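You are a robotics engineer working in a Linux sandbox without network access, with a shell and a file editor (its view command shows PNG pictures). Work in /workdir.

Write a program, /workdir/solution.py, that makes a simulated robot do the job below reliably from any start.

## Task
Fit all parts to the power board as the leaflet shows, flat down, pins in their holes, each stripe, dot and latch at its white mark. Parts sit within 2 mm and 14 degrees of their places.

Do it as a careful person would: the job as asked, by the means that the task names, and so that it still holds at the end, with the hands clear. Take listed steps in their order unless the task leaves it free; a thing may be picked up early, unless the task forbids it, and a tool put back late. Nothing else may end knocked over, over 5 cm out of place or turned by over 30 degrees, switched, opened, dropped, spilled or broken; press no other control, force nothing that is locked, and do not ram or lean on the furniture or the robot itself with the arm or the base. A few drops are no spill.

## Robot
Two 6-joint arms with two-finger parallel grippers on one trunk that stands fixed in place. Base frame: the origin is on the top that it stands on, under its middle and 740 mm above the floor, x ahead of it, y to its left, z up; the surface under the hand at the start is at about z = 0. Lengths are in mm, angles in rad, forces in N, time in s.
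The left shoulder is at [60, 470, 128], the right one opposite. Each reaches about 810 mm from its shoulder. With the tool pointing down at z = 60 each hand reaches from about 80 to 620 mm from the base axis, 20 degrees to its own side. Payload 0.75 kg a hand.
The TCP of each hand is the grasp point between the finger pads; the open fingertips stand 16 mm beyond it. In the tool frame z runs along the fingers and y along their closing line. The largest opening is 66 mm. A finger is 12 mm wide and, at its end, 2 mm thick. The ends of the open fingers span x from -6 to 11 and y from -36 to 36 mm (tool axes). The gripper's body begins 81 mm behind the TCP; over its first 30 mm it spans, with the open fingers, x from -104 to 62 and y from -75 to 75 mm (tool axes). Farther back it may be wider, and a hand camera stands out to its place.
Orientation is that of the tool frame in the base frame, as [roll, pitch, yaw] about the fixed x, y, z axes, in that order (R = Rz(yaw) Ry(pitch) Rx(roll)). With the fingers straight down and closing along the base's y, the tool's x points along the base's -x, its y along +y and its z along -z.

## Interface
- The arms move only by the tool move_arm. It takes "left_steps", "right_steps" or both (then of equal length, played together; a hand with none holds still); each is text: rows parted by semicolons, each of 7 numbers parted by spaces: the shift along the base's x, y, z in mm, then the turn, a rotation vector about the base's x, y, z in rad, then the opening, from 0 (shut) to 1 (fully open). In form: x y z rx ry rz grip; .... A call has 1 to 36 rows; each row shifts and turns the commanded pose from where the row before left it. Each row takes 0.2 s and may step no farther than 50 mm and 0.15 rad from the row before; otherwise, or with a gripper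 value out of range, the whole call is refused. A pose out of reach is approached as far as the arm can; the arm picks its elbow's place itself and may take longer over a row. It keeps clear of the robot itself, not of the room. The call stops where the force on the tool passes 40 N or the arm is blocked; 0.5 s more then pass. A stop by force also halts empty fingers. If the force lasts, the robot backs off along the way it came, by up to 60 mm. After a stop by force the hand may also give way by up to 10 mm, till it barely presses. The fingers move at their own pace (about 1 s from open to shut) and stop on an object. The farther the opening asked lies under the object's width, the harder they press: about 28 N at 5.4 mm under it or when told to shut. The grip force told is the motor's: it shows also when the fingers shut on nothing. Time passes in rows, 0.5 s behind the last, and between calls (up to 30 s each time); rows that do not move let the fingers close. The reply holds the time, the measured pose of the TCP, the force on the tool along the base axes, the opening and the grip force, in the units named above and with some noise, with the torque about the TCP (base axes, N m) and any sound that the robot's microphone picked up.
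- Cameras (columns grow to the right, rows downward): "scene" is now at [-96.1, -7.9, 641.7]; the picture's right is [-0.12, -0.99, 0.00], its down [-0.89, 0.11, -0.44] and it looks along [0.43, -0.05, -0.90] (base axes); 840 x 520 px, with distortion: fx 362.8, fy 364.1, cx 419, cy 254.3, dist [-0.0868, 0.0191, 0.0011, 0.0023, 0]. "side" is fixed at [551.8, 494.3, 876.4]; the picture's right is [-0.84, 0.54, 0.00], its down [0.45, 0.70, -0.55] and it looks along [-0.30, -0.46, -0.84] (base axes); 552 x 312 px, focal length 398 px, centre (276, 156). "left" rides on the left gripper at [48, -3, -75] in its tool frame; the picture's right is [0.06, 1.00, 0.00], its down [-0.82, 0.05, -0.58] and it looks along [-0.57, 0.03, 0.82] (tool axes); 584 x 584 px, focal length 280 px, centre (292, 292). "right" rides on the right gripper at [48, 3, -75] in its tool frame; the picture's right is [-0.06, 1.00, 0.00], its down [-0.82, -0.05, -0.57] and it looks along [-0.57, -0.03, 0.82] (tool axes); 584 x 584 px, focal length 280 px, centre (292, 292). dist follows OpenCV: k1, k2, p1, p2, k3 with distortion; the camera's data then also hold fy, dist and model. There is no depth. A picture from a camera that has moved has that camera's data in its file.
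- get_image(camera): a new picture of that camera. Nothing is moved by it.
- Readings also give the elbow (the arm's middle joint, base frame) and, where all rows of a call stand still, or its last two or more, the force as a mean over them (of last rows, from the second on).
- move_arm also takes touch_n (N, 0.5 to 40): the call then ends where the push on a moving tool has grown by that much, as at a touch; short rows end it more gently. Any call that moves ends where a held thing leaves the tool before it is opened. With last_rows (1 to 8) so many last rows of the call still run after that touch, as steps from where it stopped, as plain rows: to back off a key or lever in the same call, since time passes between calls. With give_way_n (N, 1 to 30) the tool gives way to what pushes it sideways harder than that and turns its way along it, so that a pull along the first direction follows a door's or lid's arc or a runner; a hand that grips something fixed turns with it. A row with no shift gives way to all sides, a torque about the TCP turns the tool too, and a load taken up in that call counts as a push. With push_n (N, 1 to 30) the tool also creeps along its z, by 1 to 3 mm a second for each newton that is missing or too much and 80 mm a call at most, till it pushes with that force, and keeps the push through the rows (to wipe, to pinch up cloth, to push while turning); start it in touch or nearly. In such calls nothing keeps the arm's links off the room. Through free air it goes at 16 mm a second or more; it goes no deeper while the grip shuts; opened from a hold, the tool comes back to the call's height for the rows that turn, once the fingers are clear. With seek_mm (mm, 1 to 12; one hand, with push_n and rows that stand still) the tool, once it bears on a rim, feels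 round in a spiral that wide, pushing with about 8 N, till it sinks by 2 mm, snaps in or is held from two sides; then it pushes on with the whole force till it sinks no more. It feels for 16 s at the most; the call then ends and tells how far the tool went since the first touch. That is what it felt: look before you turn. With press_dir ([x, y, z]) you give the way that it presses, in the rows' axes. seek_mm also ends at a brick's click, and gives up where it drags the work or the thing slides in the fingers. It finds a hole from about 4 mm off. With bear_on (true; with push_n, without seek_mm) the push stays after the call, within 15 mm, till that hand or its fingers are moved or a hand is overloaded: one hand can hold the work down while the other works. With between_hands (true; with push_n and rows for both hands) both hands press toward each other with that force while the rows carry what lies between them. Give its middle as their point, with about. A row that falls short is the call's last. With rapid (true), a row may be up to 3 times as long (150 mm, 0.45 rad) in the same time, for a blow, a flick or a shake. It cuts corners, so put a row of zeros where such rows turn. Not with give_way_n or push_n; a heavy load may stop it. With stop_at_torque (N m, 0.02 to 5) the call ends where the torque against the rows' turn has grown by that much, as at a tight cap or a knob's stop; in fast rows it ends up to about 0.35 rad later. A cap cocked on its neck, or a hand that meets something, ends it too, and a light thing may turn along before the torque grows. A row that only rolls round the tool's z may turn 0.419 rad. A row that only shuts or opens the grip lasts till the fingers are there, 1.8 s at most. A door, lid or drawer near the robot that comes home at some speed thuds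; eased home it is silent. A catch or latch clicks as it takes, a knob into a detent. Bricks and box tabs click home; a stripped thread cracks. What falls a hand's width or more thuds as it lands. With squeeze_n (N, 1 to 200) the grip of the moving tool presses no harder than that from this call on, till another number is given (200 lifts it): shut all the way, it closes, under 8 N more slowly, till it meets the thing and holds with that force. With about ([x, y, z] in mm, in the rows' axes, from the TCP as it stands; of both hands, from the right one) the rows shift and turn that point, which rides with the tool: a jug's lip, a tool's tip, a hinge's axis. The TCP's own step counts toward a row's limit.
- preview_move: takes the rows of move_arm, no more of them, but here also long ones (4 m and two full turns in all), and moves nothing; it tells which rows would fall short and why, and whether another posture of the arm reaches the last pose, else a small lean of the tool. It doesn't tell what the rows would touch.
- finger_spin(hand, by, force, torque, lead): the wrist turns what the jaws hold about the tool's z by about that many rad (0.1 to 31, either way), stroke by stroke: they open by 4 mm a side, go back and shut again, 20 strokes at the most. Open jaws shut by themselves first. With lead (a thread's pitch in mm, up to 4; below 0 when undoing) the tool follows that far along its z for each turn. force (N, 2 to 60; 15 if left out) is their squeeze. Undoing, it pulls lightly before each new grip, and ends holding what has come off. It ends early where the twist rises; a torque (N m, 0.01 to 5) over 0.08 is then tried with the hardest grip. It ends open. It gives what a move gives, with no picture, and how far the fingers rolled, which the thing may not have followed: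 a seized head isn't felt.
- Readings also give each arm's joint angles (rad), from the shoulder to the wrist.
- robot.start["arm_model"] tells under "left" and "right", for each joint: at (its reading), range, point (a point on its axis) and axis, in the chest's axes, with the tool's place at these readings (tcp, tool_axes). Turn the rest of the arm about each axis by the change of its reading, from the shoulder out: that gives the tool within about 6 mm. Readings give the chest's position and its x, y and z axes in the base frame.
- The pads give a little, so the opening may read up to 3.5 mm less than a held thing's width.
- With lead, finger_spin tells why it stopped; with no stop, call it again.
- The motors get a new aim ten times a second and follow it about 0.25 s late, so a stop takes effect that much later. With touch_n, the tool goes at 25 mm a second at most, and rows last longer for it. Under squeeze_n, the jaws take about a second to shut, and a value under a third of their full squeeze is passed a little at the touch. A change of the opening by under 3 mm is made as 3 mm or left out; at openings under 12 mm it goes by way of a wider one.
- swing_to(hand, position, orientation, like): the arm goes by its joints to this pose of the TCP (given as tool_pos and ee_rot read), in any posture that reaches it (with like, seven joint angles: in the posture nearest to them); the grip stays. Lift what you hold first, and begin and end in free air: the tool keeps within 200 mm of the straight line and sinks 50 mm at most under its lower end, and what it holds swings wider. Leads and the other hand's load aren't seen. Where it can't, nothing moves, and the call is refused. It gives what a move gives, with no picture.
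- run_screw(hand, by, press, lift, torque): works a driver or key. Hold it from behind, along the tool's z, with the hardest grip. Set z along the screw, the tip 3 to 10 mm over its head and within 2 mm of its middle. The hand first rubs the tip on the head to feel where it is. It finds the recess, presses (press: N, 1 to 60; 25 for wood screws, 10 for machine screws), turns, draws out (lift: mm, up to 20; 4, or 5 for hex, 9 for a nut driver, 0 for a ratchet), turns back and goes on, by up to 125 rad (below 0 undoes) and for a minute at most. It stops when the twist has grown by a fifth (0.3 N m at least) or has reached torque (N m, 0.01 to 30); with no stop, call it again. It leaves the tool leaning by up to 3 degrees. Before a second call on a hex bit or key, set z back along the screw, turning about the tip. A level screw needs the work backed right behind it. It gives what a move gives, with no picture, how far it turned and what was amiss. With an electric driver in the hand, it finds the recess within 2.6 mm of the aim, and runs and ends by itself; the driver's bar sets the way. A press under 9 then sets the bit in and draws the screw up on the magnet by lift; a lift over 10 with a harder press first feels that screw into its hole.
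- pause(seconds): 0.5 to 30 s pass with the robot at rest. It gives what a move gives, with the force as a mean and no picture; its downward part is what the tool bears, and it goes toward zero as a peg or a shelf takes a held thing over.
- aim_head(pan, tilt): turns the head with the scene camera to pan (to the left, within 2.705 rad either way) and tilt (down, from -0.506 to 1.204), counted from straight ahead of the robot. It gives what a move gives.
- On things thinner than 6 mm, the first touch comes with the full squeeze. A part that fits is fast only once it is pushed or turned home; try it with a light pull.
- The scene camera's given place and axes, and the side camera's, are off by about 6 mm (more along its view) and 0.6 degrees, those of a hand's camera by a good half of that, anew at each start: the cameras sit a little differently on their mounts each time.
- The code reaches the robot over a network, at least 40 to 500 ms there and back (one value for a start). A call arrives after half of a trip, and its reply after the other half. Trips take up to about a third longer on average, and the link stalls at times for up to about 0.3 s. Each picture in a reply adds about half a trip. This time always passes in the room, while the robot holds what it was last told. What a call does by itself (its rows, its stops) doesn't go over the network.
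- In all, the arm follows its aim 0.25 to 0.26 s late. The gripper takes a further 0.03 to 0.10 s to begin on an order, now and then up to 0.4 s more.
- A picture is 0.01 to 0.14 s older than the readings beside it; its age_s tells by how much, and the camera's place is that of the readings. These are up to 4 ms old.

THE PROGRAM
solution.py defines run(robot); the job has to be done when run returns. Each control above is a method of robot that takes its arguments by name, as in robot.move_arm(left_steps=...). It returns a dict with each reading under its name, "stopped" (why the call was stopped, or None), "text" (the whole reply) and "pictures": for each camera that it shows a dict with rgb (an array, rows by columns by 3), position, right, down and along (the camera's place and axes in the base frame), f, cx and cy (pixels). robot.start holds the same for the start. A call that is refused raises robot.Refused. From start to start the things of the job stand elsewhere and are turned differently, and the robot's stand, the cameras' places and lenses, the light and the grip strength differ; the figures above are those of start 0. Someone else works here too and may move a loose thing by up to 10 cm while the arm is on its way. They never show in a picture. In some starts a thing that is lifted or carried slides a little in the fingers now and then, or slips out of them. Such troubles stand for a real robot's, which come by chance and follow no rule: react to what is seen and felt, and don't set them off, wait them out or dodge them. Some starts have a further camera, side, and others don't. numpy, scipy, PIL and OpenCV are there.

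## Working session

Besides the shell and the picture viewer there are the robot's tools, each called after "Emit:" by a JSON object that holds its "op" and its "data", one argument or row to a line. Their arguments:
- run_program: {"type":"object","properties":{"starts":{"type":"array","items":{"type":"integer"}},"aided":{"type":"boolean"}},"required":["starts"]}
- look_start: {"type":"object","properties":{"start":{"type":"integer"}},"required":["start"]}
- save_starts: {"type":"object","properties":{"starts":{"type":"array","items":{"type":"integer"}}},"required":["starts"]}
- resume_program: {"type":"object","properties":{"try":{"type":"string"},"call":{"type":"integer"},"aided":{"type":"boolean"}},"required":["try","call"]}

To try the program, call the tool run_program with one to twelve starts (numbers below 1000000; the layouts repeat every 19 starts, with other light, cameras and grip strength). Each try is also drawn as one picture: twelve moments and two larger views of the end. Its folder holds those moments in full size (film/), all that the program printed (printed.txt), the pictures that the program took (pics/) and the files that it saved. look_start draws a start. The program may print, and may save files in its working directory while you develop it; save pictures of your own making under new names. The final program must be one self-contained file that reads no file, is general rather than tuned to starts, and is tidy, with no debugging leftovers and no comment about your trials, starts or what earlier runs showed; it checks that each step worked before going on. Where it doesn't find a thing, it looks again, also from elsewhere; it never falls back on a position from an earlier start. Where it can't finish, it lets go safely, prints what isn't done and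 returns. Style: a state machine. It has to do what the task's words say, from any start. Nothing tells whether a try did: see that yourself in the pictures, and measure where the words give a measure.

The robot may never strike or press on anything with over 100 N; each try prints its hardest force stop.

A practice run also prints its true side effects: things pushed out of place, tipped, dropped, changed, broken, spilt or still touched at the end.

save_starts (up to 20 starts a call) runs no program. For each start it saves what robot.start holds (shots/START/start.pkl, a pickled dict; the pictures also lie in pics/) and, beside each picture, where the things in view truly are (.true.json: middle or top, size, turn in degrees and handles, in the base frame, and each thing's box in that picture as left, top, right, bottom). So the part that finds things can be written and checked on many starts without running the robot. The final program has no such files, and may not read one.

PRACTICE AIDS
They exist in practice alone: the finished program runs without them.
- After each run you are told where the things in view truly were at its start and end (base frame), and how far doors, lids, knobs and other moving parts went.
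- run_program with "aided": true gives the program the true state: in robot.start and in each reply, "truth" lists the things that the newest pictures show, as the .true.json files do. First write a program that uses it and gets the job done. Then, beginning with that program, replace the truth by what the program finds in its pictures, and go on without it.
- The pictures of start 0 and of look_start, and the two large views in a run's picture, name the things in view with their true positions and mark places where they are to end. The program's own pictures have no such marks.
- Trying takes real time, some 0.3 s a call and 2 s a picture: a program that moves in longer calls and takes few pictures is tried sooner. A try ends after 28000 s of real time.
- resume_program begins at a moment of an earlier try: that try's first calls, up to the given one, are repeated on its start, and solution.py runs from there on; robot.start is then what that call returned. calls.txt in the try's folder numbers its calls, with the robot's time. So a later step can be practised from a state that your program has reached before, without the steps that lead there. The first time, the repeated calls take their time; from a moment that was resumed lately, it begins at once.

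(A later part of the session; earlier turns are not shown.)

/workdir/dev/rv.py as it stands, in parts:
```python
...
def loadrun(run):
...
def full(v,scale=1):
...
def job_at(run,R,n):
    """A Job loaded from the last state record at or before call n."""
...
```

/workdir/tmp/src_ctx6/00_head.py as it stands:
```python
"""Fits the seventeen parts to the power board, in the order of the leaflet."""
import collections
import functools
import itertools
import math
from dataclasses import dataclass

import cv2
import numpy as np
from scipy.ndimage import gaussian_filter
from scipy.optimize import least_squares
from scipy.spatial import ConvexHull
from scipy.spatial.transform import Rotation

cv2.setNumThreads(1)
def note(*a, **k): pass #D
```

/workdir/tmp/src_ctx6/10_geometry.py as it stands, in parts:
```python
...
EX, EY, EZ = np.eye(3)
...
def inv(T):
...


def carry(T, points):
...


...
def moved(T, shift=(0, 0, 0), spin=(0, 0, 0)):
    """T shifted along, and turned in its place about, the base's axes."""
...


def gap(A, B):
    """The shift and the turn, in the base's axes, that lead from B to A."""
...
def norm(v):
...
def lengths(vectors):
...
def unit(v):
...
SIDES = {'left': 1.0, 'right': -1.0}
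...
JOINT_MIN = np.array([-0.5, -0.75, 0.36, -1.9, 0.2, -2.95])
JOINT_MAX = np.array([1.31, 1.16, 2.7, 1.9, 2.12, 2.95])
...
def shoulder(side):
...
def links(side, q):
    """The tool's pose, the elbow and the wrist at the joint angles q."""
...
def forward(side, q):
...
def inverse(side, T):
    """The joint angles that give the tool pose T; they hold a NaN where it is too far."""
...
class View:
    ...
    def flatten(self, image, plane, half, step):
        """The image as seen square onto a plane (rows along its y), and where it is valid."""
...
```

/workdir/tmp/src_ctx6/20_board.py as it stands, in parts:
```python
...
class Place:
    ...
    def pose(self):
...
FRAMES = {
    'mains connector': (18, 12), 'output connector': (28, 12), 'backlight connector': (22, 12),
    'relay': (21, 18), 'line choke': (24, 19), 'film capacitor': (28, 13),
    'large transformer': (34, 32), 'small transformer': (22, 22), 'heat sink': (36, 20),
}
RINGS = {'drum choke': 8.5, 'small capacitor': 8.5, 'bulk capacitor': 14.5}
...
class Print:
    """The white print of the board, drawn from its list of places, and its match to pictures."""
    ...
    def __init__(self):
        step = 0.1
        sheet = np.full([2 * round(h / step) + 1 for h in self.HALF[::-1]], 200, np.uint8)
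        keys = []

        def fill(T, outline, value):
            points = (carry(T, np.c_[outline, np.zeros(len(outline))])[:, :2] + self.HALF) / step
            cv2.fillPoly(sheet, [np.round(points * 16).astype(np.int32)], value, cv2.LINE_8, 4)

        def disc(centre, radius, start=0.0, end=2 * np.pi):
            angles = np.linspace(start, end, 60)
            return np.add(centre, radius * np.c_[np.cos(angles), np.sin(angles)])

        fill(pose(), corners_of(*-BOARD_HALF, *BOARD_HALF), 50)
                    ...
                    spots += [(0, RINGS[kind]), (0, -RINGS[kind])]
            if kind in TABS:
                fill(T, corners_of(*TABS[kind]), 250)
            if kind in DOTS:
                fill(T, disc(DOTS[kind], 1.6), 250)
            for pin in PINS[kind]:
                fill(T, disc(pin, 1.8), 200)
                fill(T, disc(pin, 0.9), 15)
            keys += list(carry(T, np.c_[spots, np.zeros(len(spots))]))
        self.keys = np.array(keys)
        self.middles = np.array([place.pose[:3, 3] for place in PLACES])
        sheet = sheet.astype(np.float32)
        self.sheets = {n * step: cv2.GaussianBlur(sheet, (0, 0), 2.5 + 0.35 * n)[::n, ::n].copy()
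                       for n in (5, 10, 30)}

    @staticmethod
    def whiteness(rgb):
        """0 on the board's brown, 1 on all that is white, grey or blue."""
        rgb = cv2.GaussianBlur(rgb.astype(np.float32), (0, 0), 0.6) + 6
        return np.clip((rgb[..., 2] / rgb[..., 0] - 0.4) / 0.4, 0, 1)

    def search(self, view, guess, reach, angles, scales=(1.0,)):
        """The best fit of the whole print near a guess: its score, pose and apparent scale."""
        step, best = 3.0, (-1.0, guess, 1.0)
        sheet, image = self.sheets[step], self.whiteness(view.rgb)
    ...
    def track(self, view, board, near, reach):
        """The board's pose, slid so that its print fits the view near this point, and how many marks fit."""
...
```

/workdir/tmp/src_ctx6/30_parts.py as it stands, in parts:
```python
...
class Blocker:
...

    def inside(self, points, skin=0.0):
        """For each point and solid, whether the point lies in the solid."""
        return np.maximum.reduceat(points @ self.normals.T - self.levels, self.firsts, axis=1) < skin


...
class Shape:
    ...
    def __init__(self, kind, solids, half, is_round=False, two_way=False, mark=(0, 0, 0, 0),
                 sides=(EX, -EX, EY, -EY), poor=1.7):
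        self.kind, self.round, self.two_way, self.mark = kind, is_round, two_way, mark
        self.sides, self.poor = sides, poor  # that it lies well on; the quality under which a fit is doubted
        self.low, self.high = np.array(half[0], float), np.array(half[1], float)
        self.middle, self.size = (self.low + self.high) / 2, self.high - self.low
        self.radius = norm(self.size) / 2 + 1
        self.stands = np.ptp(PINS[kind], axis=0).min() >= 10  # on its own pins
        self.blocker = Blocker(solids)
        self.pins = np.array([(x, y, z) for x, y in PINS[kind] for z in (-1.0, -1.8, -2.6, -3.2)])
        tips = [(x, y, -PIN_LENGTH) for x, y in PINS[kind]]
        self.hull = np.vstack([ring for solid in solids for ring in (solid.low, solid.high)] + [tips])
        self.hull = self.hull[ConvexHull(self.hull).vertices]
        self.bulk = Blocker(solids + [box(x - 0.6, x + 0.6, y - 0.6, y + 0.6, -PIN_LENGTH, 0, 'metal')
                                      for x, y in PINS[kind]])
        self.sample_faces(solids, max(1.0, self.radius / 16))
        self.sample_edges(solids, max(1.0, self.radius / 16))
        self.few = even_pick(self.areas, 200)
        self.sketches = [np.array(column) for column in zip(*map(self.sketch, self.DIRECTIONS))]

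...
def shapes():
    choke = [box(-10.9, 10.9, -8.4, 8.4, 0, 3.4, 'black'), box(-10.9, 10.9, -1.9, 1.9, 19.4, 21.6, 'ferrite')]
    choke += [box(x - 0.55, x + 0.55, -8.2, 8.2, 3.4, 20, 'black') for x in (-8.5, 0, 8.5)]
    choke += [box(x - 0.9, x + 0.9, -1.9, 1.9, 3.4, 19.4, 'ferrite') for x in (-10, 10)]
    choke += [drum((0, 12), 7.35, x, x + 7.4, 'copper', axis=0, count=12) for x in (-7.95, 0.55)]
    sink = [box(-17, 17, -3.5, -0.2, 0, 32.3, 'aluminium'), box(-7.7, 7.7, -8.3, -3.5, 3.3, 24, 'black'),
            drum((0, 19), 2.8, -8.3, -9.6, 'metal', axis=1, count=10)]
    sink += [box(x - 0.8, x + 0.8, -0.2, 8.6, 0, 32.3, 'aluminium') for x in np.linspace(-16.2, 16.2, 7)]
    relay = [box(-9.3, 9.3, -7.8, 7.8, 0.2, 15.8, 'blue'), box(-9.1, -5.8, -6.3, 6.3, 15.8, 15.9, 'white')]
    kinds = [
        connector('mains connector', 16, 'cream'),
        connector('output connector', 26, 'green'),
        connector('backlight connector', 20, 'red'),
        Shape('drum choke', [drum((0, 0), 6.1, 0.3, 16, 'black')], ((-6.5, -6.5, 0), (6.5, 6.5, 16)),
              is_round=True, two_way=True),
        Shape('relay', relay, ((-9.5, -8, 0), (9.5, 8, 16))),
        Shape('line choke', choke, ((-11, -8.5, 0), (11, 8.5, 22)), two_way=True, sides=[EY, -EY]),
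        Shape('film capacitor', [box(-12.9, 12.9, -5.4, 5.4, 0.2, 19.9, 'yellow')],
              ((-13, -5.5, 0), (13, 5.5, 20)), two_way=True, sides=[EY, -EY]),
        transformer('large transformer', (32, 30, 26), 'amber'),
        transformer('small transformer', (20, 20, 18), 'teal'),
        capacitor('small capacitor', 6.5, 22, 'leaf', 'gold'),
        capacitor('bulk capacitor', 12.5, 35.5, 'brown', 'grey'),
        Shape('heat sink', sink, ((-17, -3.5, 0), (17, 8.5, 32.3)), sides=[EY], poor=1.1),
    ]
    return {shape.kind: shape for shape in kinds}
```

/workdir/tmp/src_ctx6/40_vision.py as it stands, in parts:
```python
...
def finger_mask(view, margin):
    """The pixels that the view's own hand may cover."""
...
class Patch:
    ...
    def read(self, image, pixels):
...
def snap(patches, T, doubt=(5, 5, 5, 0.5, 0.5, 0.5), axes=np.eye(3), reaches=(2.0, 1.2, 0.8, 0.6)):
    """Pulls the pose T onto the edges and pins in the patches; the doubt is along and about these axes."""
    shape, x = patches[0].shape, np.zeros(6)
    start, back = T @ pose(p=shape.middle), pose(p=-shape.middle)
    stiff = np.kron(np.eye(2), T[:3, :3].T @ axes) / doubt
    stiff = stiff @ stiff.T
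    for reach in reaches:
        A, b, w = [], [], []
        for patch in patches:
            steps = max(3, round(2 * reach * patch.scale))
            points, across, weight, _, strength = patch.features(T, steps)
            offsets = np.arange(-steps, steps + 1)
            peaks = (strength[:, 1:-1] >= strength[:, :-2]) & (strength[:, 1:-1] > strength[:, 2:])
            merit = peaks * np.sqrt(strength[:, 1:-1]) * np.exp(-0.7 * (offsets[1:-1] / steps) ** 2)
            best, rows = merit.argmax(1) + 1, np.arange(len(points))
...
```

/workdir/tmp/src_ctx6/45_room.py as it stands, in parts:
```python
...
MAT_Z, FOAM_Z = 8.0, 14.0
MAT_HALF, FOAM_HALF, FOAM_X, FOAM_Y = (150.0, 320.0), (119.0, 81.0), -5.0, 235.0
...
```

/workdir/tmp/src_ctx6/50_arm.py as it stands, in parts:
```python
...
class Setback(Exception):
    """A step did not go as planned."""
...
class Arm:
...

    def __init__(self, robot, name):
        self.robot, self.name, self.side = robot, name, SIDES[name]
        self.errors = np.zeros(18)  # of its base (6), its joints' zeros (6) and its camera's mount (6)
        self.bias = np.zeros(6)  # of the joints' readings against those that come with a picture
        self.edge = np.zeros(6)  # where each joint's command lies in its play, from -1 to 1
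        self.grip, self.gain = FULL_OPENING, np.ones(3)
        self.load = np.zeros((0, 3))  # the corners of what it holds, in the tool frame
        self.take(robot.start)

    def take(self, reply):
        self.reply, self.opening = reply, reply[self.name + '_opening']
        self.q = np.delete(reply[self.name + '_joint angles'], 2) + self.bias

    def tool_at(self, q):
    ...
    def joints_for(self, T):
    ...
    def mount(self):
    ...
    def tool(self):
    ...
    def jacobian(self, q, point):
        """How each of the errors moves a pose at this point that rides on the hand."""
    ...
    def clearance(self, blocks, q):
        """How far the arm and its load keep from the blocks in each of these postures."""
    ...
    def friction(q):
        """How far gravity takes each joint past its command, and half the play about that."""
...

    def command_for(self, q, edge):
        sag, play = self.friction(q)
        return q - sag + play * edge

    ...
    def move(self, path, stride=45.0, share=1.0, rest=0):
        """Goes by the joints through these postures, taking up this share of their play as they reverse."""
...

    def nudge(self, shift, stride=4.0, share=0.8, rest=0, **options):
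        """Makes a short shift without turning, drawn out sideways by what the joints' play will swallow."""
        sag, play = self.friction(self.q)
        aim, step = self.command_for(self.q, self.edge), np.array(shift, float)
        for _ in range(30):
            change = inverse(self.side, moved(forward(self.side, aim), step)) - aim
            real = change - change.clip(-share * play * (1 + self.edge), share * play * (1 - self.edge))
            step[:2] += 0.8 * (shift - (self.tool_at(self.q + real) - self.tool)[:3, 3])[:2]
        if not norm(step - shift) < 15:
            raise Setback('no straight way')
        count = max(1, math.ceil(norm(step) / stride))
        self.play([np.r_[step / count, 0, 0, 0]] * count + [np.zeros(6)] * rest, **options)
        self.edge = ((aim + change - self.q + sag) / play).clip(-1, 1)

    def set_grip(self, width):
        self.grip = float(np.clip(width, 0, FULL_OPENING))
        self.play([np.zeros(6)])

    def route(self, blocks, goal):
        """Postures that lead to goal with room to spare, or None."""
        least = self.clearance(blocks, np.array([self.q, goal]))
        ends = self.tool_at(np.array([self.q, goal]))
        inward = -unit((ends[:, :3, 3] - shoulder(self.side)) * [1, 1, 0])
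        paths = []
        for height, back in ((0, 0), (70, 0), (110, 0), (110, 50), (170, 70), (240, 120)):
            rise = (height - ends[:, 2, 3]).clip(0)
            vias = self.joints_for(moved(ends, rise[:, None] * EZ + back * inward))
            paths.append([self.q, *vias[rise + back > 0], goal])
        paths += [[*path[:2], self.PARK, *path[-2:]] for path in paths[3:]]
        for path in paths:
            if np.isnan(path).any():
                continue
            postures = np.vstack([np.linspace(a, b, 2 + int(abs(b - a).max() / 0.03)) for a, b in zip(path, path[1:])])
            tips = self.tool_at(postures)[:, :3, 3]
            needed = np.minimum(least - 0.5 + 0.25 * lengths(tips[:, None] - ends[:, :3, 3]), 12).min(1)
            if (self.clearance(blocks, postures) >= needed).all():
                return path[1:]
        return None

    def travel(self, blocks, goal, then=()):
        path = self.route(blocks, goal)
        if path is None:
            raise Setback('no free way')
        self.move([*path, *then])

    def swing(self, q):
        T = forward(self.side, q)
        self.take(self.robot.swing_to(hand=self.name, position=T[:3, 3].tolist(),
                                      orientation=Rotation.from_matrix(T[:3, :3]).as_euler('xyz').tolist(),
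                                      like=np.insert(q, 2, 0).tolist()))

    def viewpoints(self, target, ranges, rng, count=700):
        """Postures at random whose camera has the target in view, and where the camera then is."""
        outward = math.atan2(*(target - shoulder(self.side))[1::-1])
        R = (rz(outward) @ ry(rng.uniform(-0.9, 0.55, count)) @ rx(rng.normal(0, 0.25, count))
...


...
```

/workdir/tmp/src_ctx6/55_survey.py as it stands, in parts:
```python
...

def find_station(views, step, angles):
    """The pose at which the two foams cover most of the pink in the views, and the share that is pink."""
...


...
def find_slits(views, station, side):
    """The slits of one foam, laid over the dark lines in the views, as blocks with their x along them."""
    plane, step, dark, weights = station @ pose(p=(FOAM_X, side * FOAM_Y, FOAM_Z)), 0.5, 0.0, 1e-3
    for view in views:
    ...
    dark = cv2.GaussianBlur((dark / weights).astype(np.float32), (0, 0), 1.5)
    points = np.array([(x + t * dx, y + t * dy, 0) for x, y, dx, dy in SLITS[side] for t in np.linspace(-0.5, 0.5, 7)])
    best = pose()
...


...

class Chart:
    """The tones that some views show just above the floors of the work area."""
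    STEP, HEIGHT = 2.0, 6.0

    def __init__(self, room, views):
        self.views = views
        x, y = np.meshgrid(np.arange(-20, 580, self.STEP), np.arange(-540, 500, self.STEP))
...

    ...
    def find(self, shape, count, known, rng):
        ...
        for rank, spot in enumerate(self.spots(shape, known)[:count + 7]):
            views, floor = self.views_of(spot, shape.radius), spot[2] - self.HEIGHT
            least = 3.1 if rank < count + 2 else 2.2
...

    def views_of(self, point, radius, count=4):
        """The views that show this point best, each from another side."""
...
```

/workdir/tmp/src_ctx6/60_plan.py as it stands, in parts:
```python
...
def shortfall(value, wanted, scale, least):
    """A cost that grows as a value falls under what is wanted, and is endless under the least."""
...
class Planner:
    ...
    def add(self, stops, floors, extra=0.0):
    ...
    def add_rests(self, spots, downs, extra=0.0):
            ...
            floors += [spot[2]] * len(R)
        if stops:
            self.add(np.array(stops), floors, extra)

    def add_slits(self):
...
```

```bash
cd /workdir/src; python3 - <<'E'
def sub(f,a,b,n=1):
    s=open(f).read(); assert s.count(a)>=1,(f,a); assert n==0 or s.count(a)==n,(f,a,s.count(a)); open(f,'w').write(s.replace(a,b))
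sub('00_head.py','import collections\n','import collections\nimport contextlib\n')
# --- lettering
sub('20_board.py','''        keys = []

        def fill(''','''        keys, self.letters = [], [(x, -69, 0) for x in range(-36, 27, 8)]

        def fill(''')
sub('20_board.py','''            keys += list(carry(T, np.c_[spots, np.zeros(len(spots))]))
''','''            keys += list(carry(T, np.c_[spots, np.zeros(len(spots))]))
            below = abs(T[1, :2]) @ FRAMES[kind] / 2 if kind in FRAMES else RINGS[kind]
            self.letters.append(T[:3, 3] + (1.5, -below - 4.5, 0))
''')
sub('20_board.py','''    @staticmethod
    def whiteness(''','''    def learn(self, views, board):
        """Adds the lettering, as these views show it, to the marks: it stays in sight as the board fills."""
        blue = mosaic(views, board, self.HALF, 0.5, lambda flat: flat[..., 2])
        brown, white = np.percentile(blue[40:-40, 40:-40], (50, 99))
        for key in self.letters:
            x, y = np.round((key[:2] + self.HALF) / 0.5).astype(int)
            window = np.s_[y - 7:y + 7, x - 13:x + 14]
            self.sheets[0.5][window] = 50 + 200 * (blue[window] - brown) / (white - brown)
        self.keys, self.letters = np.vstack([self.keys, *self.letters]), []

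    @staticmethod
    def whiteness(''')
sub('55_survey.py','''def find_station(''','''def mosaic(views, plane, half, step, measure):
    """A measure of the colours on a plane, averaged over the views by how well they show it."""
    total, weights = 0.0, 1e-3
    for view in views:
        flat, valid = view.flatten(view.rgb, plane, half, step)
        hidden, _ = view.flatten(finger_mask(view, 6).astype(np.uint8), plane, half, step)
        ray = view.pose[:3, 3] - plane[:3, 3]
        weight = (valid & (hidden == 0)) * (250 * ray[2] / (ray @ ray)) ** 4
        total, weights = total + weight * measure(flat), weights + weight
    return (total / weights).astype(np.float32)


def find_station(''')
s=open('55_survey.py').read(); i=s.index('    plane, step, dark, weights = station'); j=s.index('    points = np.array([(x + t * dx')
s=s[:i]+'''    plane, step = station @ pose(p=(FOAM_X, side * FOAM_Y, FOAM_Z)), 0.5
    dark = mosaic(views, plane, FOAM_HALF, step, lambda flat: (1 - flat / (cv2.medianBlur(flat, 21) + 1.0))[..., 0].clip(0))
    dark = cv2.GaussianBlur(dark, (0, 0), 1.5)
'''+s[j:]
# views_of becomes a plain function
i=s.index('    def views_of(self')
body=s[i:]; s=s[:i].rstrip()+'\n'
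body=''.join(l[4:] if l.startswith('    ') else l for l in body.splitlines(True)).replace('self, point','views, point').replace('self.views','views')
s=s.replace('class Chart:',body.rstrip()+'\n\n\nclass Chart:').replace('self.views_of(spot, shape.radius)','views_of(self.views, spot, shape.radius)')
open('55_survey.py','w').write(s)
# --- round parts may roll
sub('40_vision.py','''    stiff = np.kron(np.eye(2), T[:3, :3].T @ axes) / doubt
    stiff = stiff @ stiff.T
''','''    spread = np.kron(np.eye(2), T[:3, :3].T @ axes) * doubt
    stiff = inv(spread @ spread.T + np.diag([0, 0, 0, 0, 0, 0.02 * shape.round]))
''')
sub('30_parts.py','''              is_round=True, two_way=True),''','''              is_round=True, two_way=True, poor=1.2),''')
sub('30_parts.py','''        self.stands = np''','''        self.blank = is_round and two_way  # nothing but its pins tells its turn about its axis
        self.stands = np''')
# --- planner: pins of a blank part in sight when it is stood up
sub('60_plan.py','''        if stops:
            self.add(np.array(stops), np.full(len(stops), FOAM_Z), shortfall(np.array(slack), 3.5, 3, 0)[:, None])
''','''        pins_hidden = unit(carry(self.grips, self.arms[0].mount[:3, 3]) - self.shape.middle)[:, 2] > 0.45
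        if stops:
            self.add(np.array(stops), np.full(len(stops), FOAM_Z),
                     shortfall(np.array(slack), 3.5, 3, 0)[:, None] + 6 * (pins_hidden & self.shape.blank))
''')
# --- arm
sub('50_arm.py','''        self.reply, self.opening = reply, reply[self.name + '_opening']
''','''        self.reply, self.opening = reply, reply[self.name + '_opening']
        self.force = np.array(reply[self.name + '_wrist_force'], float)
''')
sub('50_arm.py','''    def command_for(''','''    def feel(self):
        """Reads from the friction in the motors' torques where each joint lies in its play; the hand must be free."""
        wrist = links(self.side, self.q + self.errors[6:12])[2]
        torques = -np.r_[self.force / 1000, self.reply[self.name + '_torque']] @ self.jacobian(self.q, wrist)[:, 6:12]
        self.edge = ((torques + (0, 0.3, 0, 0, 0, 0)) / (0.3, 1.1, 1.0, 0.15, 0.22, np.inf)).clip(-1, 1)

    def command_for(''')
s=open('50_arm.py').read(); i=s.index('    def nudge('); j=s.index('    def set_grip(')
s=s[:i]+'''    def nudge(self, shift, twist=0.0, stride=4.0, share=0.8, rest=0, **options):
        """Makes a short shift and a twist about the upright, drawn out sideways by what the joints' play will swallow."""
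        sag, play = self.friction(self.q)
        aim, step, height = self.command_for(self.q, self.edge), np.array(shift, float), self.tool[2, 3]

        def end(step):
            return inverse(self.side, moved(forward(self.side, aim), step, twist * EZ))

        for _ in range(30):
            change = end(step) - aim
            real = change - change.clip(-share * play * (1 + self.edge), share * play * (1 - self.edge))
            step[:2] += 0.8 * (shift - (self.tool_at(self.q + real) - self.tool)[:3, 3])[:2]
        if not norm(step - shift) < 15:
            raise Setback('no straight way')
        count = max(1, math.ceil(norm(step) / stride), math.ceil(abs(twist) / 0.07))
        self.play([np.r_[step, 0, 0, twist] / count] * count + [np.zeros(6)] * rest, **options)
        if 'push_n' in options:
            step[2] = self.tool[2, 3] - height
        self.edge = ((end(step) - self.q + sag) / play).clip(-1, 1)

'''+s[j:]
i=s.index('    def route('); j=s.index('    def travel(')
s=s[:i]+'''    def route(self, blocks, goal):
        """Postures that lead to goal with room to spare, or None."""
        if np.isnan(goal).any():
            return None
        least = self.clearance(blocks, np.array([self.q, goal]))
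        ends = self.tool_at(np.array([self.q, goal]))

        def free(path):
            if np.isnan(path).any():
                return False
            postures = np.vstack([np.linspace(a, b, 2 + int(abs(b - a).max() / 0.03)) for a, b in zip(path, path[1:])])
            tips = self.tool_at(postures)[:, :3, 3]
            needed = np.minimum(least - 0.5 + 0.25 * lengths(tips[:, None] - ends[:, :3, 3]), 12).min(1)
            return all((self.clearance(blocks, postures[first::4]) >= needed[first::4]).all() for first in (0, 2, 1, 3)
                       if first < len(postures))

        def steps_from(q):
            steps = q + self.rng.normal(0, (0.3, 0.3, 0.3, 0.3, 0.3, 0.01), (80, 6))
            steps = steps.clip(np.minimum(JOINT_MIN, q), np.maximum(JOINT_MAX, q))
            steps = steps[np.argsort(-self.tool_at(steps)[:, 2, 3])]
            return itertools.islice((step for step in steps if free([q, step])), 8)

        def paths():
            inward = -unit((ends[:, :3, 3] - shoulder(self.side)) * [1, 1, 0])
            for height, back in ((0, 0), (70, 0), (110, 0), (110, 50), (170, 70), (240, 120)):
                rise = (height - ends[:, 2, 3]).clip(0)
                yield self.joints_for(moved(ends, rise[:, None] * EZ + back * inward))[rise + back > 0]
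            pairs = list(itertools.product(steps_from(self.q), steps_from(goal)))
            yield from pairs
            yield from ((a, self.PARK, b) for a, b in pairs)

        if least[1] < -3:
            return None
        return next(([*vias, goal] for vias in paths() if free([self.q, *vias, goal])), None)

'''+s[j:]
s=s.replace('''    def travel(self, blocks, goal, then=()):''','''    def travel(self, blocks, goal):''').replace('self.move([*path, *then])','self.move(path)')
s=s.replace('''    def __init__(self, robot, name):
        self.robot, self.name, self.side = robot, name, SIDES[name]''','''    def __init__(self, robot, name):
        self.robot, self.name, self.side, self.rng = robot, name, SIDES[name], np.random.default_rng(1)''')
s=s.replace('def viewpoints(self, target, ranges, rng, count=700):\n        """Postures at random whose camera has the target in view, and where the camera then is."""\n        outward =','def viewpoints(self, target, ranges, count=700):\n        """Postures at random whose camera has the target in view, and where the camera then is."""\n        rng, outward = self.rng,')
open('50_arm.py','w').write(s)
E
cd ../dev; python3 build.py; export PYTHONPATH=.:$PYTHONPATH; python3 ../tmp/c2.py
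cat > ../tmp/c3.py <<'E'
from rv import *
for run in ('015_start4','015_start8'):
    R,V=loadrun(run); job=job_at(run,R,66); P=Print()
    S=[r for r in R if r[0]=='state'][0]
    views=[v for n,v in V.items() if n<=S[1]]
    for v in views:
        a=job.arms[v.name=='right']; v.tool=a.tool_at(v.q); v.pose=v.tool@a.mount
    old=Print(); P.learn(views,job.room.board); lab=Print(); lab.learn(views,job.room.board); lab.keys=lab.keys[len(old.keys):]
    cv2.imwrite('/workdir/tmp/b.png',cv2.resize(P.sheets[.5][::-1].clip(0,255),None,fx=2,fy=2))
    for s,e in zip(*(lambda L:(L,L[1:]))([r for r in R if r[0]=='state'])):
        if s[3]!='insert': continue
        job=job_at(run,R,s[1]); near=(job.room.board@job.place.pose)[:3,3]; out=[]
        for n in [n for n in V if s[1]<n<=e[1]][:4:3]:
            b0,c0=old.track(V[n],job.room.board,near,3); b1,c1=lab.track(V[n],job.room.board,near,3); b2,c2=P.track(V[n],job.room.board,near,12)
            out.append('%d/%d/%d %s %s'%(c0,c1,c2,gap(b1@job.place.pose,b0@job.place.pose)[:2],gap(b2@job.place.pose,b0@job.place.pose)[:2]))
        print(job.place.label,*out,sep=' | ')
E
python3 ../tmp/c3.py
```

```text
2261 lines
['carry', 'recover']
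right [-0.26  0.2   2.2   0.84  1.35 -2.54] [ 0.59 -0.14  2.5  -1.1   0.43 -1.5 ] [ 3.58 15.  ] [array([ 0.2 , -0.26,  1.46,  1.03,  2.11, -2.55]), array([ 0.15, -0.74,  2.11, -1.27,  0.26, -1.5 ]), array([ 0.59, -0.14,  2.5 , -1.1 ,  0.43, -1.5 ])]
[  3.58  15.     1.03  -9.95 -14.71 -13.68  -8.28   0.59  12.19  15.    15.    15.  ] [15. 15. 15. 15. 15. 15. 15. 15. 15. 15. 15. 15.]
['carry', 'recover']
right [ 0.96  0.03  2.42 -0.41  1.43  2.67] [ 0.45 -0.08  2.24 -0.15  0.67 -2.51] [ 7.37 15.  ] [array([ 1.31, -0.42,  1.68, -0.23,  2.12,  2.66]), array([ 0.01, -0.67,  1.86, -0.32,  0.49, -2.51]), array([ 0.45, -0.08,  2.24, -0.15,  0.67, -2.51])]
[ 7.37 15.   15.   13.77  6.92  0.1  -0.46  2.56  7.61 14.75 15.   15.  ] [15. 15. 15. 15. 15. 15. 15. 15. 15. 15. 15. 15.]
['grasp', 'recover', 'choose', 'examine']
right [-0.18 -0.14  2.33  0.19  1.29  2.36] [-0.25 -0.2   2.45  0.37  1.14 -2.3 ] [15. 15.] [array([ 0.18, -0.44,  1.65,  0.42,  0.93,  2.35]), array([-0.18, -0.2 ,  2.04,  1.02,  0.72, -2.31]), array([-0.25, -0.2 ,  2.45,  0.37,  1.14, -2.3 ])]
[15.    8.79 -1.15 -0.77  5.4  15.   15.   15.   15.   15.   15.   15.  ] [15. 15. 15. 15. 15. 15. 15. 15. 15. 15. 15. 15.]
CN1 | 38/12/51 [ 0.02 -0.16] [-0.01 -0.03] | 18/7/24 [ 0.06 -0.15] [ 0.01 -0.07]
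CN1 | 34/13/47 [ 0.02 -0.17] [-0.01 -0.03] | 17/7/25 [ 0.07 -0.13] [ 0.01 -0.05]
CN2 | 35/6/42 [ 0.06 -0.03] [ 0.01 -0.01] | 20/4/25 [0.11 0.06] [-0.   -0.01]
CN3 | 33/14/46 [0.05 0.09] [-0.02  0.03] | 13/3/17 [0.17 0.14] [0.04 0.03]
L2 | 55/9/63 [0.1  0.04] [0.01 0.01] | 21/8/28 [0.2  0.07] [0.06 0.05]
K1 | 65/9/73 [-0.03 -0.11] [-0.   -0.01] | 42/6/46 [-0.03 -0.13] [-0.   -0.02]
L1 | 30/4/32 [-0.08 -0.2 ] [-0.01 -0.02] | 25/0/26 [-0.47  0.18] [-0.01 -0.02]
CX1 | 33/11/43 [ 0.05 -0.19] [-0.   -0.03] | 20/6/26 [ 0.07 -0.17] [ 0.02 -0.05]
CX2 | 32/7/37 [-0.15 -0.19] [-0.02 -0.02] | 25/3/28 [-0.17  0.01] [-0.   -0.01]
T1 | 29/12/41 [0.1  0.02] [0.02 0.  ] | 28/9/37 [0.12 0.09] [0.02 0.02]
T2 | 15/16/31 [ 0.13 -0.14] [ 0.08 -0.08] | 4/13/17 [0.17 0.08] [0.15 0.07]
T2 | 17/15/31 [ 0.12 -0.07] [ 0.07 -0.04] | 4/12/16 [0.26 0.  ] [0.22 0.  ]
C2 | 29/5/34 [0.04 0.04] [-0.   -0.01] | 20/4/24 [0.06 0.15] [-0.01 -0.01]
CN1 | 34/11/45 [-0.22 -0.12] [-0.04 -0.02] | 30/10/39 [-0.28 -0.09] [-0.04 -0.02]
CN2 | 59/9/67 [ 0.14 -0.03] [ 0.03 -0.02] | 47/7/50 [ 0.23 -0.06] [0.02 0.02]
CN3 | 47/9/55 [0.12 0.01] [0.05 0.  ] | 41/8/50 [ 0.35 -0.14] [ 0.1  -0.05]
L2 | 22/16/41 [ 0.07 -0.16] [ 0.05 -0.07] | 11/8/11 [-0.73 -0.56] [-0.56 -0.44]
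K1 | 44/9/51 [-0.12 -0.04] [-0.02 -0.01] | 41/8/48 [-0.1  -0.05] [-0.01 -0.01]
K1 | 59/10/69 [-0.06 -0.1 ] [-0.01 -0.01] | 39/5/43 [-0.05 -0.13] [-0.01 -0.02]
L1 | 41/7/46 [-0.12 -0.05] [-0.01 -0.  ] | 34/7/40 [-0.23 -0.13] [-0.06 -0.03]
CX1 | 25/6/31 [-0.12 -0.02] [-0.03 -0.01] | 26/6/29 [-0.22 -0.2 ] [-0.03 -0.05][ WARN:0@3.686] global loadsave.cpp:1063 imwrite_ Unsupported depth image for selected encoder is fallbacked to CV_8U.
```

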